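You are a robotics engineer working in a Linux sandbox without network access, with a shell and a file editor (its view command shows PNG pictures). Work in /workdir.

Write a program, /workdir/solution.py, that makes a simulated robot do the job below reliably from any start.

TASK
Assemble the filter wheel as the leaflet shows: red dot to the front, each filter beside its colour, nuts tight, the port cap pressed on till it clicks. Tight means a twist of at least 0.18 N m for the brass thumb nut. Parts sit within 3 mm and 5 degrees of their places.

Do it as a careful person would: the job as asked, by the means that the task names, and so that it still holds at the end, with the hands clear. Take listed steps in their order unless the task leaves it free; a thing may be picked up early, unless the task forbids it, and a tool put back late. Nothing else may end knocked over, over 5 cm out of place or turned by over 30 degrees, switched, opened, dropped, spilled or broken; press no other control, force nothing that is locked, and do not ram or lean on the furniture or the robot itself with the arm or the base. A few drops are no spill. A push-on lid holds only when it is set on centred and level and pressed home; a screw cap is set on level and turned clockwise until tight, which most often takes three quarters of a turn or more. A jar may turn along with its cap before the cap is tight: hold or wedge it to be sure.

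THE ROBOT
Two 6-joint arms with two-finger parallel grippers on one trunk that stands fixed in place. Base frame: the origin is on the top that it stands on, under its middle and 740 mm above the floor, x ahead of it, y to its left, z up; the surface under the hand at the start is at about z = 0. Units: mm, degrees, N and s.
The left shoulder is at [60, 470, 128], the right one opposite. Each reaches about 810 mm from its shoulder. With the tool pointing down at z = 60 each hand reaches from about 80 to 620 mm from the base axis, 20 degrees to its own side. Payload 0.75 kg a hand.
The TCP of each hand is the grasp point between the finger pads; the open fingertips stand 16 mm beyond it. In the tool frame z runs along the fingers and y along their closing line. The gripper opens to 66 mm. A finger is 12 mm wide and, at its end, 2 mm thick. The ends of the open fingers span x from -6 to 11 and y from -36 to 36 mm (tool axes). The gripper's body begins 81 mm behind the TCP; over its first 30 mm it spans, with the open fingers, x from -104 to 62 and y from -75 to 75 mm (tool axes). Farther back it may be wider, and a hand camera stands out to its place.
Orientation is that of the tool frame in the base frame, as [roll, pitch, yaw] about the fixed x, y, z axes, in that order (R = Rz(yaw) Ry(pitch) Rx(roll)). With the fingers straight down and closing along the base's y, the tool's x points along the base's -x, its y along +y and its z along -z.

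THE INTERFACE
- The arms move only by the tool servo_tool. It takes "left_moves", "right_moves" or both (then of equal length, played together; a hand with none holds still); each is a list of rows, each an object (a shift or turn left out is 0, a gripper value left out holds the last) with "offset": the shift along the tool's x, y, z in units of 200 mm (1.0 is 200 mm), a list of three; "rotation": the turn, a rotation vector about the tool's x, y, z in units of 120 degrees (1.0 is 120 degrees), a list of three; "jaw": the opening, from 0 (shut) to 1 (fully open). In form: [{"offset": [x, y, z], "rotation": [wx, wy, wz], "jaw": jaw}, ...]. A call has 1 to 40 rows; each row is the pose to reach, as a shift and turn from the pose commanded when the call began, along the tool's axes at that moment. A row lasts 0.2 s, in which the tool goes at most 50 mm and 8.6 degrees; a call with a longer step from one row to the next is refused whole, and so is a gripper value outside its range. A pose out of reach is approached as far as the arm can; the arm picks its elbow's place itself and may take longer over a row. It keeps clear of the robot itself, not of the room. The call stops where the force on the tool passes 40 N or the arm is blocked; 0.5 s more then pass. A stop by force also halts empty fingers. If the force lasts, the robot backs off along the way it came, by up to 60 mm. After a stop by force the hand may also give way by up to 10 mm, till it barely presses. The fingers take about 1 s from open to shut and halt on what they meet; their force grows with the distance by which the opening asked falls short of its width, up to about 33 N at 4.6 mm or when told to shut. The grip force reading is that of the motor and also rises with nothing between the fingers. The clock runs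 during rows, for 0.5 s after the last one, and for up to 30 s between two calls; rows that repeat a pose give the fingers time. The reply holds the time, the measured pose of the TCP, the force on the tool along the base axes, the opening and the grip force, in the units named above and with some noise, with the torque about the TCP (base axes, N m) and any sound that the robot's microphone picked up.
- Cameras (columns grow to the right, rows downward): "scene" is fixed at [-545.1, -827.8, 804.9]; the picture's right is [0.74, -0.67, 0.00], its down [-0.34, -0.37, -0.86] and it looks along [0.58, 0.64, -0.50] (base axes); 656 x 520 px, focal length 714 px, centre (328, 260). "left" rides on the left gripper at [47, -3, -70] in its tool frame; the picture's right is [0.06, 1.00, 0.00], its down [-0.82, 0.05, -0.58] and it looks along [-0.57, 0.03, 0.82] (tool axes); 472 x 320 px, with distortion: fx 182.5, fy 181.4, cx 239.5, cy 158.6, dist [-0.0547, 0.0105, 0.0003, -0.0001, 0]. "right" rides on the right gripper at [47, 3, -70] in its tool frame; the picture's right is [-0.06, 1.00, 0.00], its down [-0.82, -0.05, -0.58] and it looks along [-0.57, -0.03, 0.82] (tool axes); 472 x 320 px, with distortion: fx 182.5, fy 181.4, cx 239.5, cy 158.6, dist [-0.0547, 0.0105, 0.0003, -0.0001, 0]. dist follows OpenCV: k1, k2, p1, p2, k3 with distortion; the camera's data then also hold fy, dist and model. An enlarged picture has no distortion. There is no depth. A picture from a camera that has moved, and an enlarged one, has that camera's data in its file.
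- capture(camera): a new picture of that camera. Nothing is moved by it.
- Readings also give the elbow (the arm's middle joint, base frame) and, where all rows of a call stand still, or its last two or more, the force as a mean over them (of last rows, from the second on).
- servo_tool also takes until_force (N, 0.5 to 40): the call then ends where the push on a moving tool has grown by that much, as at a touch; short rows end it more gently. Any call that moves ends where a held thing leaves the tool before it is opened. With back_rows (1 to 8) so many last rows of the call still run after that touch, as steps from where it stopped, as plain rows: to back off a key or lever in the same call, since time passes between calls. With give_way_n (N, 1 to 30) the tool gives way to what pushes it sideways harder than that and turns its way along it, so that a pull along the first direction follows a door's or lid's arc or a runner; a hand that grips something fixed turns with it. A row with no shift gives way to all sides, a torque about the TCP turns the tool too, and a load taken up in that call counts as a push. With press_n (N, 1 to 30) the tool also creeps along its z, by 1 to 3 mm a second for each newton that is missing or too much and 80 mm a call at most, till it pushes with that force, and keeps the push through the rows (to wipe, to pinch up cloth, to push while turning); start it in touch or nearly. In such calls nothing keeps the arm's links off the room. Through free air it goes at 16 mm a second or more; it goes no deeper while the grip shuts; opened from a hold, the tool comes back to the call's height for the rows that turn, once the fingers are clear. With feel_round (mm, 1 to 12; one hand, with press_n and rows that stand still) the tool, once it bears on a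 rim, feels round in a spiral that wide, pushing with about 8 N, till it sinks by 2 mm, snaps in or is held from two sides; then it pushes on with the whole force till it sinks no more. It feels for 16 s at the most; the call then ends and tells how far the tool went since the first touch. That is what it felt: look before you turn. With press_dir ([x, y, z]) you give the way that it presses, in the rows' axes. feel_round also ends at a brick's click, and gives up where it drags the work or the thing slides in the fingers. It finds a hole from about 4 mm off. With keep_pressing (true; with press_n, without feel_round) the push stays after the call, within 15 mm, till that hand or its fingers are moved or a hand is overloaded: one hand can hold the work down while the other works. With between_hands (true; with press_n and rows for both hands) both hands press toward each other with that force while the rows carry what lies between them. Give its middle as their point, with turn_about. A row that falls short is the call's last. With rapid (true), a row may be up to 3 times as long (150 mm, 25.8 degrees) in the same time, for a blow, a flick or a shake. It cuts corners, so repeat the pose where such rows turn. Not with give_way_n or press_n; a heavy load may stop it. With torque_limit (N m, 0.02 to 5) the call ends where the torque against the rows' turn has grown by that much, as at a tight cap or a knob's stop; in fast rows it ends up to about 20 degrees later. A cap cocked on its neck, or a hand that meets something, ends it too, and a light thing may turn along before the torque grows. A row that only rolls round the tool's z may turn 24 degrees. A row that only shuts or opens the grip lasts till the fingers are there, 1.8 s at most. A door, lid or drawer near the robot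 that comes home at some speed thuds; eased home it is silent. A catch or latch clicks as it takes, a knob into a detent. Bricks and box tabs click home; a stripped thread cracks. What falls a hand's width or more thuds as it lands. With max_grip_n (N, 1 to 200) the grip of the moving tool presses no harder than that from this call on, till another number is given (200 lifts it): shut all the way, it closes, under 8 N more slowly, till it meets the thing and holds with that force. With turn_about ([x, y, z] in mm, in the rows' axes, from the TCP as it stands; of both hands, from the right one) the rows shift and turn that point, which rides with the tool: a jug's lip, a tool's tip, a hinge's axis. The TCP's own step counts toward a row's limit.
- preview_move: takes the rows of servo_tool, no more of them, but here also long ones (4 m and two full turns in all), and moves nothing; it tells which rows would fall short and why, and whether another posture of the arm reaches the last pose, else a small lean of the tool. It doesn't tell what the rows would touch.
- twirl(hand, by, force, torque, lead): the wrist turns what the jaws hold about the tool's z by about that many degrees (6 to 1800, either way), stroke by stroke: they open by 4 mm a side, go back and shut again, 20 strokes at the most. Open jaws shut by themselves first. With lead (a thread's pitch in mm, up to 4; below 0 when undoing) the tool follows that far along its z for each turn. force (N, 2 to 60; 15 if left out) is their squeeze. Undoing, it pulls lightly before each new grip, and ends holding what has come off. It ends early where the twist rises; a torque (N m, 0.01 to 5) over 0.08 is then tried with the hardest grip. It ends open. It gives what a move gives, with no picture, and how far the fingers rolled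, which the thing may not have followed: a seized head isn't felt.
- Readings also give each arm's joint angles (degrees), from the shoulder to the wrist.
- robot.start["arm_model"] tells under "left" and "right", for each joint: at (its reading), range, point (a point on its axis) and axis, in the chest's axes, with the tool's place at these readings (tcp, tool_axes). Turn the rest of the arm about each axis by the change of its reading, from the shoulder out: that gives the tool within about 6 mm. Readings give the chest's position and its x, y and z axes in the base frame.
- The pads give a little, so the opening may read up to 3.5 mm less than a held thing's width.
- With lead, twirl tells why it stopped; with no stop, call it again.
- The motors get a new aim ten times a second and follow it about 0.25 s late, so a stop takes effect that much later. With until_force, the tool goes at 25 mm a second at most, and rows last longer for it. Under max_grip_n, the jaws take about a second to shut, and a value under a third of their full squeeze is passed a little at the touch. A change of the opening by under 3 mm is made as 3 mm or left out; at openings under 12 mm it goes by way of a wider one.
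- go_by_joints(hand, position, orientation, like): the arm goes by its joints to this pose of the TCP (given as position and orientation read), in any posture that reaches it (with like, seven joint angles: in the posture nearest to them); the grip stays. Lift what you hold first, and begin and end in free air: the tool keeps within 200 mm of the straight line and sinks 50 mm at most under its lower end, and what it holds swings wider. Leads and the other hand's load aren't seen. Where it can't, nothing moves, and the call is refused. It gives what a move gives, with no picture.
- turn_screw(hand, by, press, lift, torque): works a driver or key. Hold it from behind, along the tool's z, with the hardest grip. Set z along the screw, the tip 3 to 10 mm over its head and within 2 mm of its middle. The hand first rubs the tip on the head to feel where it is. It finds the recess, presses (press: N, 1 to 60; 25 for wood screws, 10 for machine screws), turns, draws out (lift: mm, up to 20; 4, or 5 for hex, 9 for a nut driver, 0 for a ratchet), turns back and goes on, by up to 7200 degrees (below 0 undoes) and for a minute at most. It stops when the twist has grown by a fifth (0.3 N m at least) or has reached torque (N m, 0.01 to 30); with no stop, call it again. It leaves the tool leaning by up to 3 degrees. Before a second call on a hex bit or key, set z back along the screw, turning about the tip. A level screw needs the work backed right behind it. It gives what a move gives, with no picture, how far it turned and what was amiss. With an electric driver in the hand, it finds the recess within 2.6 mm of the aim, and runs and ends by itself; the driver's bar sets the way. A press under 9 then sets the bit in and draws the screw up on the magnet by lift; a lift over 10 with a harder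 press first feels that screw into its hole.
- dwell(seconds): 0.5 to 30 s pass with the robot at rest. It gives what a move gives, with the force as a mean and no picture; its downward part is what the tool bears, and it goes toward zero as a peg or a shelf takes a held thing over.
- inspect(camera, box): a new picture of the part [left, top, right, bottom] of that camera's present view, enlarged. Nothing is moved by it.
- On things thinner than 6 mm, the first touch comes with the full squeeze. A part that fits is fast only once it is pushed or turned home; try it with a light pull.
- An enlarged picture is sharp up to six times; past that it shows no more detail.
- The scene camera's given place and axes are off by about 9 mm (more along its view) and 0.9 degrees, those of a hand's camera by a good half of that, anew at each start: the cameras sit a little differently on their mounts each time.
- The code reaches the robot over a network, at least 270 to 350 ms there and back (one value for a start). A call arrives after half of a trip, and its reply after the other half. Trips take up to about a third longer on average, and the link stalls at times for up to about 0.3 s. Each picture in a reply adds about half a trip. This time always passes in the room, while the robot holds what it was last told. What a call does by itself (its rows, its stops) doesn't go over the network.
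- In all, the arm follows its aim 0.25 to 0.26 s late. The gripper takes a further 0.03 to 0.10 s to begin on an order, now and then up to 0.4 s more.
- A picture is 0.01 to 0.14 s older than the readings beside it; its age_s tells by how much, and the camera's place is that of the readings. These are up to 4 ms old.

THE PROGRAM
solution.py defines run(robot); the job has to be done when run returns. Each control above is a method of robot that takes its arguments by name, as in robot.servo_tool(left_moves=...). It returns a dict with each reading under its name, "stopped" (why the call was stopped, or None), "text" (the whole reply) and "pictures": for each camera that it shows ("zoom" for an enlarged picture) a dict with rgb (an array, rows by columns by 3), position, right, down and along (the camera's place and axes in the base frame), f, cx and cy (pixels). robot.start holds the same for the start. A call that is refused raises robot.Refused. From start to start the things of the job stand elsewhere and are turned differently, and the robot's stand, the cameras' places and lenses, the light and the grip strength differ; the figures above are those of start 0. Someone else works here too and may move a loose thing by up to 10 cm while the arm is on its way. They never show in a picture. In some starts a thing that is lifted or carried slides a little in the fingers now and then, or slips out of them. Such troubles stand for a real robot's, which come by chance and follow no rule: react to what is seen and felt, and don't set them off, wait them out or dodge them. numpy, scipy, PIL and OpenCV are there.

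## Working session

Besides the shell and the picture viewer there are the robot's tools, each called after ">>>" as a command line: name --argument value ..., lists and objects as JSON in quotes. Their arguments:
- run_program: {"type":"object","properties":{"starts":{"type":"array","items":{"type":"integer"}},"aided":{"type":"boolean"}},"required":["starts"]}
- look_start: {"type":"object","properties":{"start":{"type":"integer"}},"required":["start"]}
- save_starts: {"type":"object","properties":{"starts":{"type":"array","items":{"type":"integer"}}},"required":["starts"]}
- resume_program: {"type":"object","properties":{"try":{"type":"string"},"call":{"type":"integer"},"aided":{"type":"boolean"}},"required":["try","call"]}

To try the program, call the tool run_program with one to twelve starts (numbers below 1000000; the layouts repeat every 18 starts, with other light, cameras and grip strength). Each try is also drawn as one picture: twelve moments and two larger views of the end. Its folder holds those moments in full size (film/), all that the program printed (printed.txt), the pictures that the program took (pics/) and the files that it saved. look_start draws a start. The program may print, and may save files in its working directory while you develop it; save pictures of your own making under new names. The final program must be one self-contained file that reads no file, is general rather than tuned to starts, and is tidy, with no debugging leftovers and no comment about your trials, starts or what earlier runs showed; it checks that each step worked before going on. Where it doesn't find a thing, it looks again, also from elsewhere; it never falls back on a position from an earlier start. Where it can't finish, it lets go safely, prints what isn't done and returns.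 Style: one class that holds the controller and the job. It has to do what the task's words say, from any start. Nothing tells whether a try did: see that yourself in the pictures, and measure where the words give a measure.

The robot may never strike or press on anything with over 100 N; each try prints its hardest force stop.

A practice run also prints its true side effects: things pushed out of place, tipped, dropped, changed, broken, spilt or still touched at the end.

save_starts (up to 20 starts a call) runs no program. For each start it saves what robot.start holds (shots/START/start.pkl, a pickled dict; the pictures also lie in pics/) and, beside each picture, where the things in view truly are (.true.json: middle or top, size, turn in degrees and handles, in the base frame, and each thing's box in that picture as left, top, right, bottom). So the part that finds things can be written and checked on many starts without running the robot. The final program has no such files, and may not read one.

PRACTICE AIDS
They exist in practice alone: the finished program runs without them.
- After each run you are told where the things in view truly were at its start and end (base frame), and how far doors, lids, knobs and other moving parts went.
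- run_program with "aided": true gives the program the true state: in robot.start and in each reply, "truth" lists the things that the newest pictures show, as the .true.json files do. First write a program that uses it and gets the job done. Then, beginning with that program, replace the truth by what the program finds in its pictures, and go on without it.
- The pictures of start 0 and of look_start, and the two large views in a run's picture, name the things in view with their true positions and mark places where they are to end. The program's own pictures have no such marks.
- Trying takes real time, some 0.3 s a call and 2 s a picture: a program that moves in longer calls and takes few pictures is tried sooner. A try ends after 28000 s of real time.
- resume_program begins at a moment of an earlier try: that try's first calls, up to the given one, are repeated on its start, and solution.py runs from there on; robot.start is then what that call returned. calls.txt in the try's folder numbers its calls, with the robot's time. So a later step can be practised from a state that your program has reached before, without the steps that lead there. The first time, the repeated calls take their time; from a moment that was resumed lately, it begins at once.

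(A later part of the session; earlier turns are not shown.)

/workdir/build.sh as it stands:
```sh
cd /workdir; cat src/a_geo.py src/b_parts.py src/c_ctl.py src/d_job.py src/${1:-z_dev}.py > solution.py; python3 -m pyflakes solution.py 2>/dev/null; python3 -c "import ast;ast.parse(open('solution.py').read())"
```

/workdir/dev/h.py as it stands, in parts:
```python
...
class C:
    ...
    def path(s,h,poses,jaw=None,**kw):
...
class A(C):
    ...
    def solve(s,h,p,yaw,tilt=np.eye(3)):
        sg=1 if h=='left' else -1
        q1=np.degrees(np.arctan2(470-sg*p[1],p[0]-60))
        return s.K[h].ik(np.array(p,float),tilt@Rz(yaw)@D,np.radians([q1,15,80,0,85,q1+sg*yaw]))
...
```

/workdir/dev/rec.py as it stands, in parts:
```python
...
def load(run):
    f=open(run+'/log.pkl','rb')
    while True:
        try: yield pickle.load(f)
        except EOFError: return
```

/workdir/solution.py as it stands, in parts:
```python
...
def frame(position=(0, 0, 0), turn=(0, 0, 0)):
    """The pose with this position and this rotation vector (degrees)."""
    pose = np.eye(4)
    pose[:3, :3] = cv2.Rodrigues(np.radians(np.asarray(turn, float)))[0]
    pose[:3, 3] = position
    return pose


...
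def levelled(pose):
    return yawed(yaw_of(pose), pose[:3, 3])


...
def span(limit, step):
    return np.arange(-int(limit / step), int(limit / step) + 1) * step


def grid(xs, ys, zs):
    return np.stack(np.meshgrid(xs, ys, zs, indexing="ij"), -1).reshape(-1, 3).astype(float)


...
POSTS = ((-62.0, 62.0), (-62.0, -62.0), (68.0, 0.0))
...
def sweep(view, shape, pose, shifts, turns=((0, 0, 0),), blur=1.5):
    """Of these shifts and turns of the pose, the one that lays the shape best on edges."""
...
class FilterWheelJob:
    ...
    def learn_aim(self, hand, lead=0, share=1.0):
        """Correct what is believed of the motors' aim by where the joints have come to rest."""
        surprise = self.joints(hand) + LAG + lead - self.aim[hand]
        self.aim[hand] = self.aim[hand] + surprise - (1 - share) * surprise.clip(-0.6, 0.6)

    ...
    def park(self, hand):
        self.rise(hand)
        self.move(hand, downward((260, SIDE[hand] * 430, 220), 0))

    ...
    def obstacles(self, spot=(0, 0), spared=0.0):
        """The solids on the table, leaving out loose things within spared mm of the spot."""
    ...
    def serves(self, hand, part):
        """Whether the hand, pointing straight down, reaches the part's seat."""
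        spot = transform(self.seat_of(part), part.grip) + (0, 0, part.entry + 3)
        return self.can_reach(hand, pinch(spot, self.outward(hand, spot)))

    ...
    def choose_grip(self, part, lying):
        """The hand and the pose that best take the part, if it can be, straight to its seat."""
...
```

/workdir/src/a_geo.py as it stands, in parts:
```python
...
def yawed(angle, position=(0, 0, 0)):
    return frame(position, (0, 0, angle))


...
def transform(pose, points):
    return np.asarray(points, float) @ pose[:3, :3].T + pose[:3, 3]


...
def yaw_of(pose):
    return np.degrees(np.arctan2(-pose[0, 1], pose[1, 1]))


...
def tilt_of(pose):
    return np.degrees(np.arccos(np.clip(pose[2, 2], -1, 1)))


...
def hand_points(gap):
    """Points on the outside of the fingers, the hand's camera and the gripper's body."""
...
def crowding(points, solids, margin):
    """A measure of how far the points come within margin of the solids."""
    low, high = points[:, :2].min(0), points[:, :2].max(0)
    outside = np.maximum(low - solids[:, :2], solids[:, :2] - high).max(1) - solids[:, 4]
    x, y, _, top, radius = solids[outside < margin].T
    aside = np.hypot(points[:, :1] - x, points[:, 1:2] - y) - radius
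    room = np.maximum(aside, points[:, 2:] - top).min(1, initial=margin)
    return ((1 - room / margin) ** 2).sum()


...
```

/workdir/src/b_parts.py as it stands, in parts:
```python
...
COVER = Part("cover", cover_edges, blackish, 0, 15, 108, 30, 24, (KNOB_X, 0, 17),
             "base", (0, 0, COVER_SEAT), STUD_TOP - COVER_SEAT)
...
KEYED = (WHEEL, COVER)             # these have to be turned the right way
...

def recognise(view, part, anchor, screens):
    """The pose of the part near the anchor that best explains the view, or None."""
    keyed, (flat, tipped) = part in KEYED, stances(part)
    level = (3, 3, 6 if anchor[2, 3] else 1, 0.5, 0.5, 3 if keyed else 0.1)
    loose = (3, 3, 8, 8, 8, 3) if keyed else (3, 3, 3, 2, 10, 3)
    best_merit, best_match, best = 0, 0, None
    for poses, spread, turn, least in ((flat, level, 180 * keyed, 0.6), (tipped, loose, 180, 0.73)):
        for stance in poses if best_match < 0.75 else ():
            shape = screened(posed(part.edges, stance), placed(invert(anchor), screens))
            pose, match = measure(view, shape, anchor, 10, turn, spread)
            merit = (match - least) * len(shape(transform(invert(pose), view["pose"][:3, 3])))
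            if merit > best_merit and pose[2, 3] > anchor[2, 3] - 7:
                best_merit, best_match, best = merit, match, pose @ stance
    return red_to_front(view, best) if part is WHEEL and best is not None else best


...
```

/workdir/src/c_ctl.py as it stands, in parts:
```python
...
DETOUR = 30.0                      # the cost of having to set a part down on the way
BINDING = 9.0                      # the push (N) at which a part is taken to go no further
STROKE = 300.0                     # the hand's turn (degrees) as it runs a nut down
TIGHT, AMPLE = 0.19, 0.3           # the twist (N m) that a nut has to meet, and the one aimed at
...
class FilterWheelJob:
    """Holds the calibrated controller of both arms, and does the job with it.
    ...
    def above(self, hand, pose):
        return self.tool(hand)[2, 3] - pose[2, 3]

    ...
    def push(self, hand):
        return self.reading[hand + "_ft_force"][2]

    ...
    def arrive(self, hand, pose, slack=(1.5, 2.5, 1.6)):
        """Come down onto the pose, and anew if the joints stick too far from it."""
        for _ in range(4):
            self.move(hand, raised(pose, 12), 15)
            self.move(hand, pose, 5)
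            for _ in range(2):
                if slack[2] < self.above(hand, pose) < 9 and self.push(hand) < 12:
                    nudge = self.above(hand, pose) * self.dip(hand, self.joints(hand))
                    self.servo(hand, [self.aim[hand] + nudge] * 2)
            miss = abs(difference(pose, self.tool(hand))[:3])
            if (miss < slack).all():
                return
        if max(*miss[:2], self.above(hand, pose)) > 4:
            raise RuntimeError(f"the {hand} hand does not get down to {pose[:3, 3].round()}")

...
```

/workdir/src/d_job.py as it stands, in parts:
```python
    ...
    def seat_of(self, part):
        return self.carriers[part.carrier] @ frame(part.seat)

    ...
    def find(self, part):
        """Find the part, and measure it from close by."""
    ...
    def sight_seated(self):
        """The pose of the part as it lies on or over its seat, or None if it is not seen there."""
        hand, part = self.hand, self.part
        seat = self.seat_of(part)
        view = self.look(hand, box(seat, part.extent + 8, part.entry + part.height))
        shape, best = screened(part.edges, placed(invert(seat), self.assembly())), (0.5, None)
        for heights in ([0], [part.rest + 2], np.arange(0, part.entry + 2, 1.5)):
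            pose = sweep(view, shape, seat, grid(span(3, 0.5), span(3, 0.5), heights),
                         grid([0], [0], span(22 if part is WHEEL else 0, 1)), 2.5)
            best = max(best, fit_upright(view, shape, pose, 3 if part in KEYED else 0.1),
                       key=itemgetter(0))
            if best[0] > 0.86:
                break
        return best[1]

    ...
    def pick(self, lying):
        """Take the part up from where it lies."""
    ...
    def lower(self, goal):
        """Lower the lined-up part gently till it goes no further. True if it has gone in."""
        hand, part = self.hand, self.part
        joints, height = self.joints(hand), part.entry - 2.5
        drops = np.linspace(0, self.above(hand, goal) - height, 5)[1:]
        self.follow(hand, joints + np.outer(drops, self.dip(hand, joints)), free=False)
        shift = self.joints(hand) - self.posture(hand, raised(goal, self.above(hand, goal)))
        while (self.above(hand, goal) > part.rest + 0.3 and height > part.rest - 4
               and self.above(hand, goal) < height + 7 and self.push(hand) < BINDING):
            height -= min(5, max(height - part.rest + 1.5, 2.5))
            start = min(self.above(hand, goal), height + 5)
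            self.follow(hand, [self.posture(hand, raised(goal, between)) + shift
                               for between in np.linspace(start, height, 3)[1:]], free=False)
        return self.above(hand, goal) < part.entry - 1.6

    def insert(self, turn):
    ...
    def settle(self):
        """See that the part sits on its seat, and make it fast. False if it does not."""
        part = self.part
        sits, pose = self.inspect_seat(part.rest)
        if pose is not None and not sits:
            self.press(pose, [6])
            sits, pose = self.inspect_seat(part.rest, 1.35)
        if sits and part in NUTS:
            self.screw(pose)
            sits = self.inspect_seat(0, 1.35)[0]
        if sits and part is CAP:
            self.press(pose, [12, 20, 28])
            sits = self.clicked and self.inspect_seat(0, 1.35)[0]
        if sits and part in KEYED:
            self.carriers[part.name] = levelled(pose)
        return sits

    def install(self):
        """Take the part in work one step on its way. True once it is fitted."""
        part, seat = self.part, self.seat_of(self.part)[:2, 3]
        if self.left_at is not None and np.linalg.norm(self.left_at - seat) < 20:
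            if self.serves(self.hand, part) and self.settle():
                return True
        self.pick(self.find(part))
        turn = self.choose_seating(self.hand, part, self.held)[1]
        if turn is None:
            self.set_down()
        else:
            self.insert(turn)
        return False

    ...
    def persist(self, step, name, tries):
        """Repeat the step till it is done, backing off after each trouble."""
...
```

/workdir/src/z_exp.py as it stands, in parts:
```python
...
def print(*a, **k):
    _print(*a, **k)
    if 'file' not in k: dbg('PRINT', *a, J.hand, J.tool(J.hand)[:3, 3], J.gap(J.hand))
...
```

View /tmp/h.png

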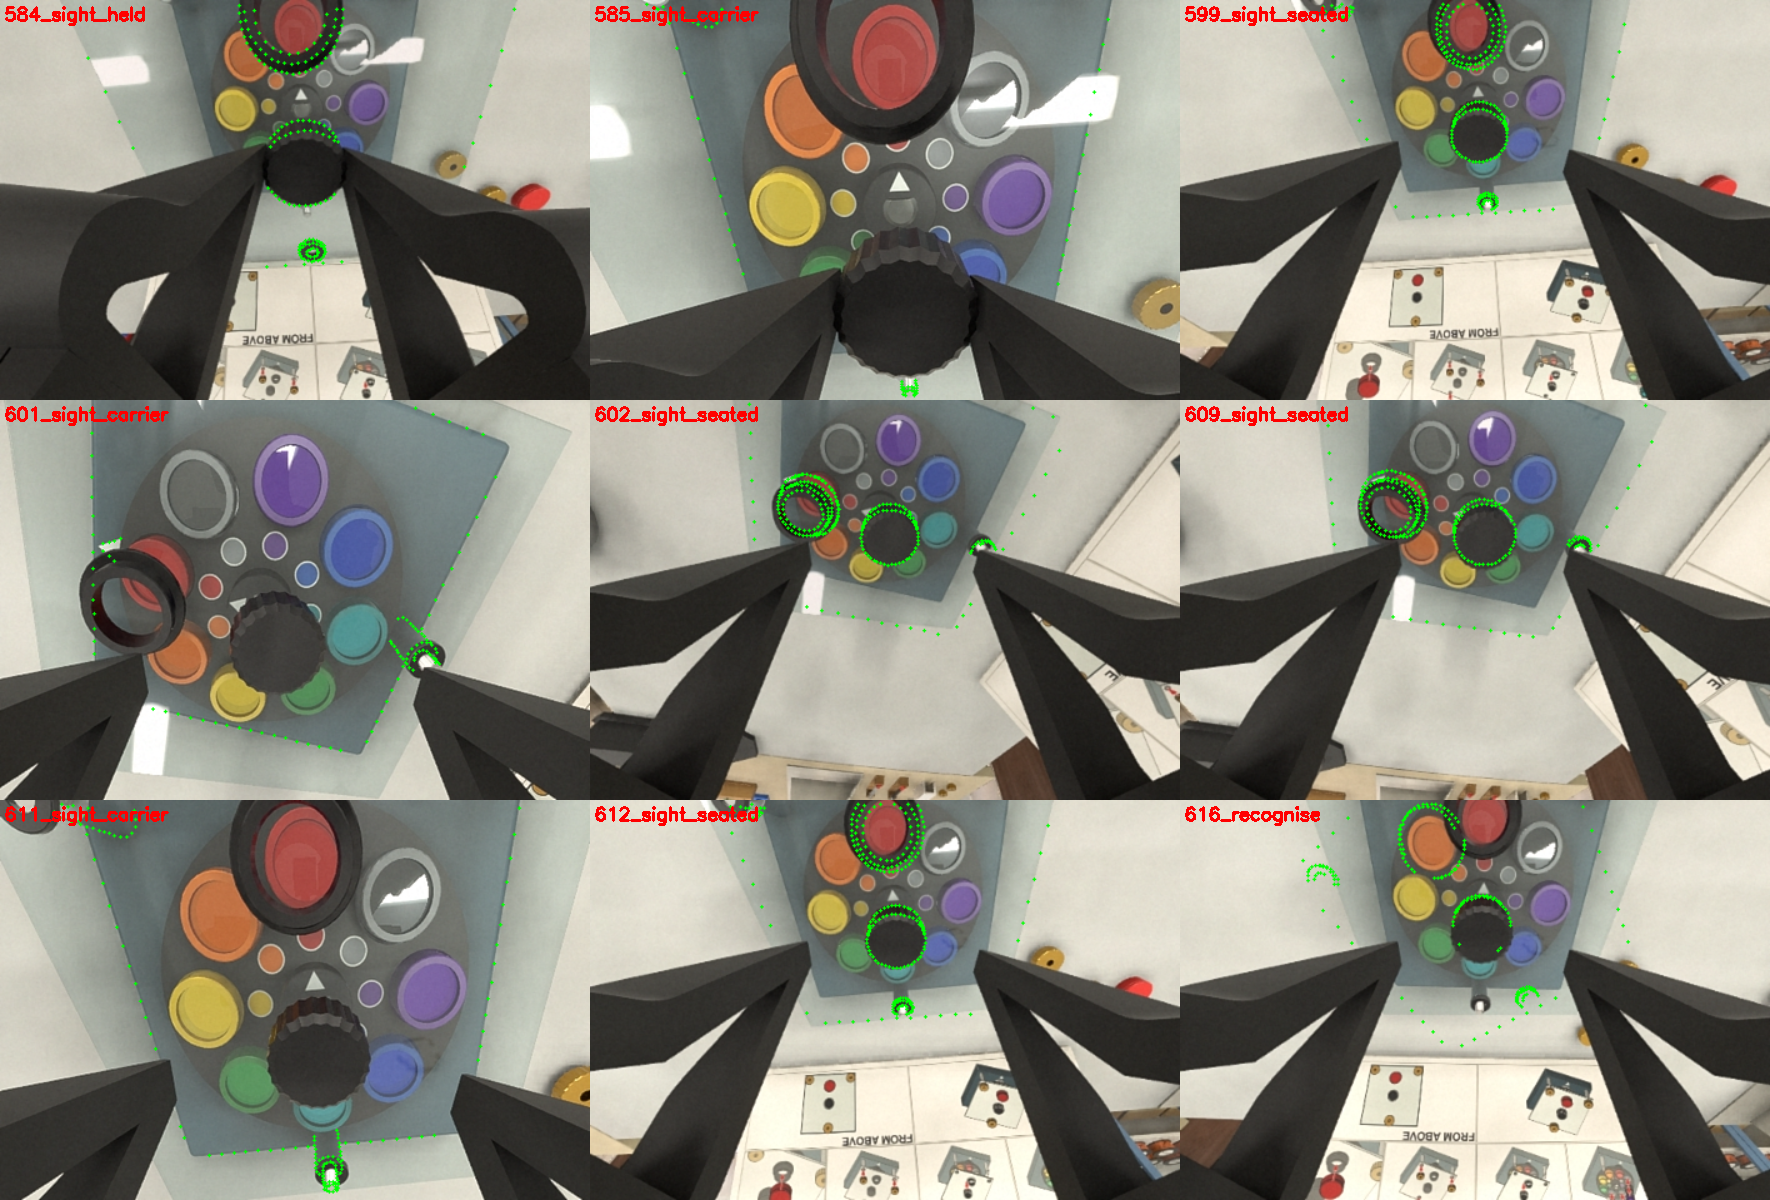

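```bash
cd /workdir && python3 - <<'E'
def sub(p,old,new):
    s=open(p).read(); assert s.count(old)==1,(p,old); open(p,'w').write(s.replace(old,new))
sub('src/a_geo.py','''    """A measure of how far the points come within margin of the solids."""''',
 '''    """A cost for points that come within margin of the solids; it is steep inside them."""''')
sub('src/a_geo.py','''    return ((1 - room / margin) ** 2).sum()
''','''    return ((1 - room / margin) ** 2).sum() + 8 * max(-room.min(), 0)
''')
sub('src/c_ctl.py','''            if (miss < slack).all():
                return
''','''            if (miss < slack).all() or self.push(hand) > BLOCKED and self.above(hand, pose) > 4:
                break
''')
sub('src/c_ctl.py',"self.push(hand) < 12:","self.push(hand) < BLOCKED:")
sub('src/c_ctl.py','''BINDING = 9.0                      # the push (N) at which a part is taken to go no further
''','''BINDING, BLOCKED = 9.0, 12.0       # the pushes (N) that tell that a part, or the hand, is held up
''')
E
sh build.sh z_final; cat > /tmp/c.py <<'E'
import sys,pickle,glob,re,numpy as np
sys.path[:0]=['/workdir','/workdir/dev']
import solution as S, final_v2 as O
np.set_printoptions(precision=0,suppress=True,linewidth=200)
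def depth(J,part,lying,grip):
    sol=J.obstacles(S.transform(lying,part.grip),part.extent+10); sol=sol[sol[:,4]>2]
    p=S.transform(grip,S.hand_points(part.width+16)); x,y,_,top,r=sol.T
    return np.maximum(np.hypot(p[:,:1]-x,p[:,1:2]-y)-r,p[:,2:]-top).min()
def choose(M,d,name,lying):
    J=M.FilterWheelJob.__new__(M.FilterWheelJob); J.__dict__.update(d); J.fitted=[p for p in M.STEPS if p.name in d['fitted']]
    J.allows=lambda *a:True; J.make_room=lambda *a:None; J.tried=[]
    part=[p for p in M.STEPS if p.name==name][0]
    h,g=J.choose_grip(part,lying)
    return h[0],round(M.yaw_of(g)),round(180-M.tilt_of(g)),round(float(depth(J,part,lying,g)),1),bool(J.serves(h,part))
seen=set();n=0
for run in sorted(glob.glob('/workdir/runs/02[0239]_*')+glob.glob('/workdir/runs/019_*'))[::-1]:
    L=int(run.split('start')[-1])%18; txt=open(run+'/dbg.txt').read()
    if L in seen or 'is assembled' not in txt: continue
    seen.add(L)
    for m in re.finditer(r'\[(\d+) t\d+\] ==== fitting the (.*)\n(?:.*\n)*?.*examine .*\] \[([^\]]*)\]\n',txt):
        v=np.array(m[3].split(),float); d=pickle.load(open(f'{run}/state_{m[1]}.pkl','rb')); lying=S.yawed(v[3],v[:3])
        a,b=choose(O,d,m[2],lying),choose(S,d,m[2],lying); n+=1
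        if a!=b or a[3]<2: print(L,m[2],v[:2],a,'->',b if a!=b else 'same')
print(sorted(seen),n)
E
timeout 550 python3 /tmp/c.py; for f in runs/02[0239]_*/dbg.txt; do sed -n '/==== fitting the cover/,/==== fitting the left/p' $f | grep lower | sed 's/.*lower //' | tr -d '[]' | awk '{printf "%s:%s ", $1, $5}'; echo -n "| "; done
```

```text
8 yellow cell [ 554. -177.] ('r', -60, 0, -7.3, True) -> ('r', -90, 14, -3.5, True)
5 bush [ 545. -148.] ('r', -105, 14, -13.7, False) -> ('r', 15, 14, -8.9, False)
16 purple cell [ 36. -95.] ('l', -45, 0, -2.0, True) -> ('l', -15, 14, 2.0, True)
7 back nut [419.  28.] ('r', 180, 14, -2.8, True) -> ('l', 180, 0, 13.3, False)
15 yellow cell [ 530. -166.] ('r', -90, 0, -6.5, True) -> ('r', -120, 14, -3.5, True)
14 yellow cell [ 40. -91.] ('r', -45, 0, -0.2, True) -> same
10 orange cell [ 534. -205.] ('r', -60, 0, 0.5, True) -> same
12 orange cell [ 562. -346.] ('r', -60, 0, -4.5, True) -> ('r', -105, 14, -1.2, True)
[0, 1, 3, 4, 5, 7, 8, 10, 11, 12, 13, 14, 15, 16, 17] 225
| | True:-0.45 | False:-14.01 False:-13.87 False:-14.53 True:-0.88 | True:-0.91 | True:0.14 | True:-0.35 | True:-0.93 | True:-0.14 | True:-0.24 | True:0.28 | True:-0.31 | True:0.04 | True:-0.21 | True:0.21 | True:-0.04 | True:-0.18 | True:-0.13 | True:0.34 | True:0.24 | True:-0.46 | True:0.41 | False:-19.11 True:-0.07 | True:0.44 | True:-8.46 | True:-0.46 | True:0.1 | True:-0.08 | True:0.18 | True:-0.06 | 
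```

```bash
cd /workdir && python3 - <<'E'
def sub(p,old,new):
    s=open(p).read(); assert s.count(old)==1,(p,old); open(p,'w').write(s.replace(old,new))
sub('src/b_parts.py','''def recognise(view''','''def perches(part):
    """The poses, from its seat, of a cover that rests on the tips of some of the studs."""
    poses = []
    for lifts in list(product((0, part.entry), repeat=3))[1:] if part is COVER else ():
        along, across, height = np.linalg.solve(np.c_[POSTS, np.ones(3)], lifts)
        tilt = np.degrees([across, -along])
        poses += [frame((0, 0, height), (*tilt, turn)) for turn in (0, 2, -2)]
    return poses


def recognise(view''')
sub('src/d_job.py','''        for heights in ([0], [part.rest + 2], np.arange(0, part.entry + 2, 1.5)):
            pose = sweep(view, shape, seat, grid(span(3, 0.5), span(3, 0.5), heights),
''','''        levels = [0], [part.rest + 2], np.arange(0, part.entry + 2, 1.5)
        for perch, heights in (*product([frame()], levels), *product(perches(part), [[0]])):
            pose = sweep(view, shape, seat @ perch, grid(span(3, 0.5), span(3, 0.5), heights),
''')
sub('src/d_job.py','''        return self.above(hand, goal) < part.entry - 1.6
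''','''        return self.above(hand, goal) < (2.5 if part is COVER else part.entry - 1.6)
''')
sub('src/d_job.py','''and make it fast. False if it does not."""''','''and make it fast. Gives that and its pose."""''')
sub('src/d_job.py','''            self.carriers[part.name] = levelled(pose)
        return sits
''','''            self.carriers[part.name] = levelled(pose)
        return sits, pose
''')
sub('src/d_job.py','''        part, seat = self.part, self.seat_of(self.part)[:2, 3]
        if self.left_at is not None and np.linalg.norm(self.left_at - seat) < 20:
            if self.serves(self.hand, part) and self.settle():
                return True
        self.pick(self.find(part))
''','''        part, seat, seen = self.part, self.seat_of(self.part)[:2, 3], None
        if (self.left_at is not None and np.linalg.norm(self.left_at - seat) < 20
                and self.serves(self.hand, part)):
            sits, seen = self.settle()
            if sits:
                return True
        self.pick(seen if part in KEYED and seen is not None else self.find(part))
''')
E
sh build.sh z_final; awk 'length>100' solution.py; cp solution.py final_v3.py
cp src/z_dev.py src/z_exp.py; cat >> src/z_exp.py <<'E'
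RESUME = ('/workdir/runs/029_start230', 563)
def EXPERIMENT():
    J.hand = 'left'; J.learn_aim('left'); J.learn_aim('right'); J.left_at = np.array([315.67, 76.57])
    J.persist(J.install, 'fitting the cover', 14); J.fitted.append(COVER); J.park('left')
E
sh build.sh z_exp
```

```text
(no output)
```

>>> resume_program --try "029_start230" --call 597

```text
start 230: the program ran to its end; ended at 1125 s after 40 calls; force stops 0; side effects: none; picture: runs/030_start230/film.png
truly, at the start (base frame, mm): thrust bush middle [156.0, 68.0, 5.0], turned 72.0 degrees; pocket wheel middle [200.0, -101.0, 11.0], turned -58.0 degrees; red filter cell middle [372.0, -167.0, 8.0], turned 134.0 degrees; orange filter cell middle [408.0, -282.0, 8.0], turned -35.0 degrees; yellow filter cell middle [35.0, -90.0, 8.0], turned 90.0 degrees; green filter cell middle [353.0, -222.0, 8.0], turned 163.0 degrees; teal filter cell middle [428.0, -70.0, 8.0], turned 52.0 degrees; blue filter cell middle [485.0, -228.0, 8.0], turned 117.0 degrees; purple filter cell middle [419.0, 71.0, 8.0], turned -47.0 degrees; grey filter cell middle [250.0, -249.0, 8.0], turned 178.0 degrees; clear wheel cover middle [257.0, 290.0, 13.0], turned 5.0 degrees; brass thumb nut middle [456.0, 207.0, 7.0], turned -117.0 degrees; brass thumb nut middle [418.0, 275.0, 7.0], turned -92.0 degrees; brass thumb nut middle [374.0, 216.0, 7.0], turned 117.0 degrees; port cap middle [424.0, 326.0, 6.0], turned -88.0 degrees; filter wheel leaflet middle [600.0, 77.0, 133.0], turned -90.0 degrees
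truly, at the end (base frame, mm): pocket wheel middle [305.0, 75.0, 47.0], turned -91.0 degrees; red filter cell middle [263.0, 75.0, 46.0], turned 162.0 degrees; orange filter cell middle [275.0, 46.0, 46.0], turned 132.0 degrees; yellow filter cell middle [304.0, 33.0, 46.0], turned 131.0 degrees; green filter cell middle [334.0, 45.0, 46.0], turned -95.0 degrees; teal filter cell middle [347.0, 74.0, 46.0], turned 126.0 degrees; blue filter cell middle [335.0, 104.0, 46.0], turned -142.0 degrees; purple filter cell middle [306.0, 117.0, 46.0], turned -48.0 degrees; grey filter cell middle [275.0, 105.0, 46.0], turned -126.0 degrees; clear wheel cover middle [307.0, 74.0, 75.0], turned -90.0 degrees; brass thumb nut middle [456.0, 207.0, 7.0], turned -117.0 degrees; brass thumb nut middle [418.0, 275.0, 7.0], turned -92.0 degrees; brass thumb nut middle [374.0, 216.0, 7.0], turned 117.0 degrees; port cap middle [424.0, 326.0, 6.0], turned -88.0 degrees; beam splitter head middle [310.0, 425.0, 21.0], turned -90.0 degrees; screen clip middle [225.0, 420.0, 13.0], turned -90.0 degrees
11 cpu 11
```

```bash
cd /workdir && cp final_v3.py solution.py; d=$(ls -d runs/* | tail -1); echo $d; cut -c1-330 $d/dbg.txt
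```

```text
runs/030_start230
[564 t1060] ==== fitting the cover
[566 t1061] check [0.52, 0.64, 0.54, 0.78, 0.56, 0.77, 0.58, 0.58, 0.57, 0.53, 0.58, 0.58, 0.57, 0.93, 0.62, 0.9, 0.55, 0.5, 0.56, 0.59, 0.56, 0.63, 0.53, 0.52, 0.54, 0.75, 0.54, 0.76, 0.61, 0.58, 0.47, 0.49, 0.46, 0.65, 0.47, 0.49, 0.92, 0.95] [-0.5  -1.49  7.63  0.12  5.98  1.82]
[568 t1065] carrier base [0.71] [-0.05  0.16 -0.34  0.02] 1.08
[569 t1065] check [0.54, 0.59, 0.57, 0.56, 0.55, 0.63, 0.5, 0.59, 0.54, 0.53, 0.48, 0.62, 0.63, 0.67, 0.81, 0.93, 0.58, 0.57, 0.57, 0.6, 0.48, 0.61, 0.6, 0.62, 0.62, 0.64, 0.69, 0.93, 0.63, 0.65, 0.51, 0.63, 0.48, 0.93, 0.52, 0.59, 0.93, 0.93] [-0.1  -1.65  7.88  0.02  5.99  1.73]
[573 t1074] arrive 3 [-0.45  0.28  0.78]
[574 t1076] cmd {'press_n': 6} [312.5   71.43 110.08] [-0.9 -0.1 10. ] 
[577 t1080] check [0.52, 0.53, 0.5, 0.56, 0.52, 0.53, 0.47, 0.56, 0.44, 0.57, 0.48, 0.53, 0.51, 0.57, 0.5, 0.59, 0.56, 0.56, 0.57, 0.59, 0.52, 0.54, 0.56, 0.58, 0.55, 0.6, 0.72, 0.93, 0.54, 0.6, 0.46, 0.58, 0.47, 0.54, 0.47, 0.58, 0.85, 0.62, 0.93, 0.93] [ 0.45 -2.4   8.12 -0.04  6.03  1.68]
[579 t1084] carrier base [0.74] [-0.18  0.09  0.24 -0.09] 0.99
[580 t1084] check [0.49, 0.62, 0.49, 0.61, 0.49, 0.62, 0.55, 0.56, 0.54, 0.53, 0.58, 0.58, 0.55, 0.94, 0.59, 0.94, 0.55, 0.63, 0.55, 0.53, 0.56, 0.52, 0.51, 0.57, 0.52, 0.64, 0.58, 0.91, 0.55, 0.62, 0.48, 0.48, 0.47, 0.53, 0.57, 0.56, 0.94, 0.94] [ 0.31 -2.24  7.68  0.14  5.95  1.92]
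[585 t1097] arrive 2 [ 0.22 -0.16 -0.61]
[587 t1099] picked left [315.4  73.2  97.8 -90.  180. ] 29.70 grip 33.20
[589 t1102] held [0.9, 0.91] [-0.67  0.8   0.3 ] lean 0.12 -0.16 [ 1.72 -5.92 28.43]
[590 t1102] carrier base [0.75] [ 0.1  -0.02  0.05  0.02] 1.01
[592 t1106] line 1 [-0.4   1.05 -7.71 -0.6  -0.83 -0.17]
[597 t1114] lower True 5 [-0.37  1.07 -0.38 -0.16 -0.05  0.17] [-0.5  2.1  7.9] 
[602 t1120] check [0.95, 0.95] [ 0.07 -0.88 -0.22 -0.06 -0.02  0.26]
```

```bash
cd /workdir && cmp solution.py final_v3.py && echo same && wc solution.py && python -c "import ast;ast.parse(open('solution.py').read())" && ls runs | tail -5
```

```text
same
 1625  9502 77857 solution.py
029_start233
029_start238
029_start239
029_start242
030_start230
```

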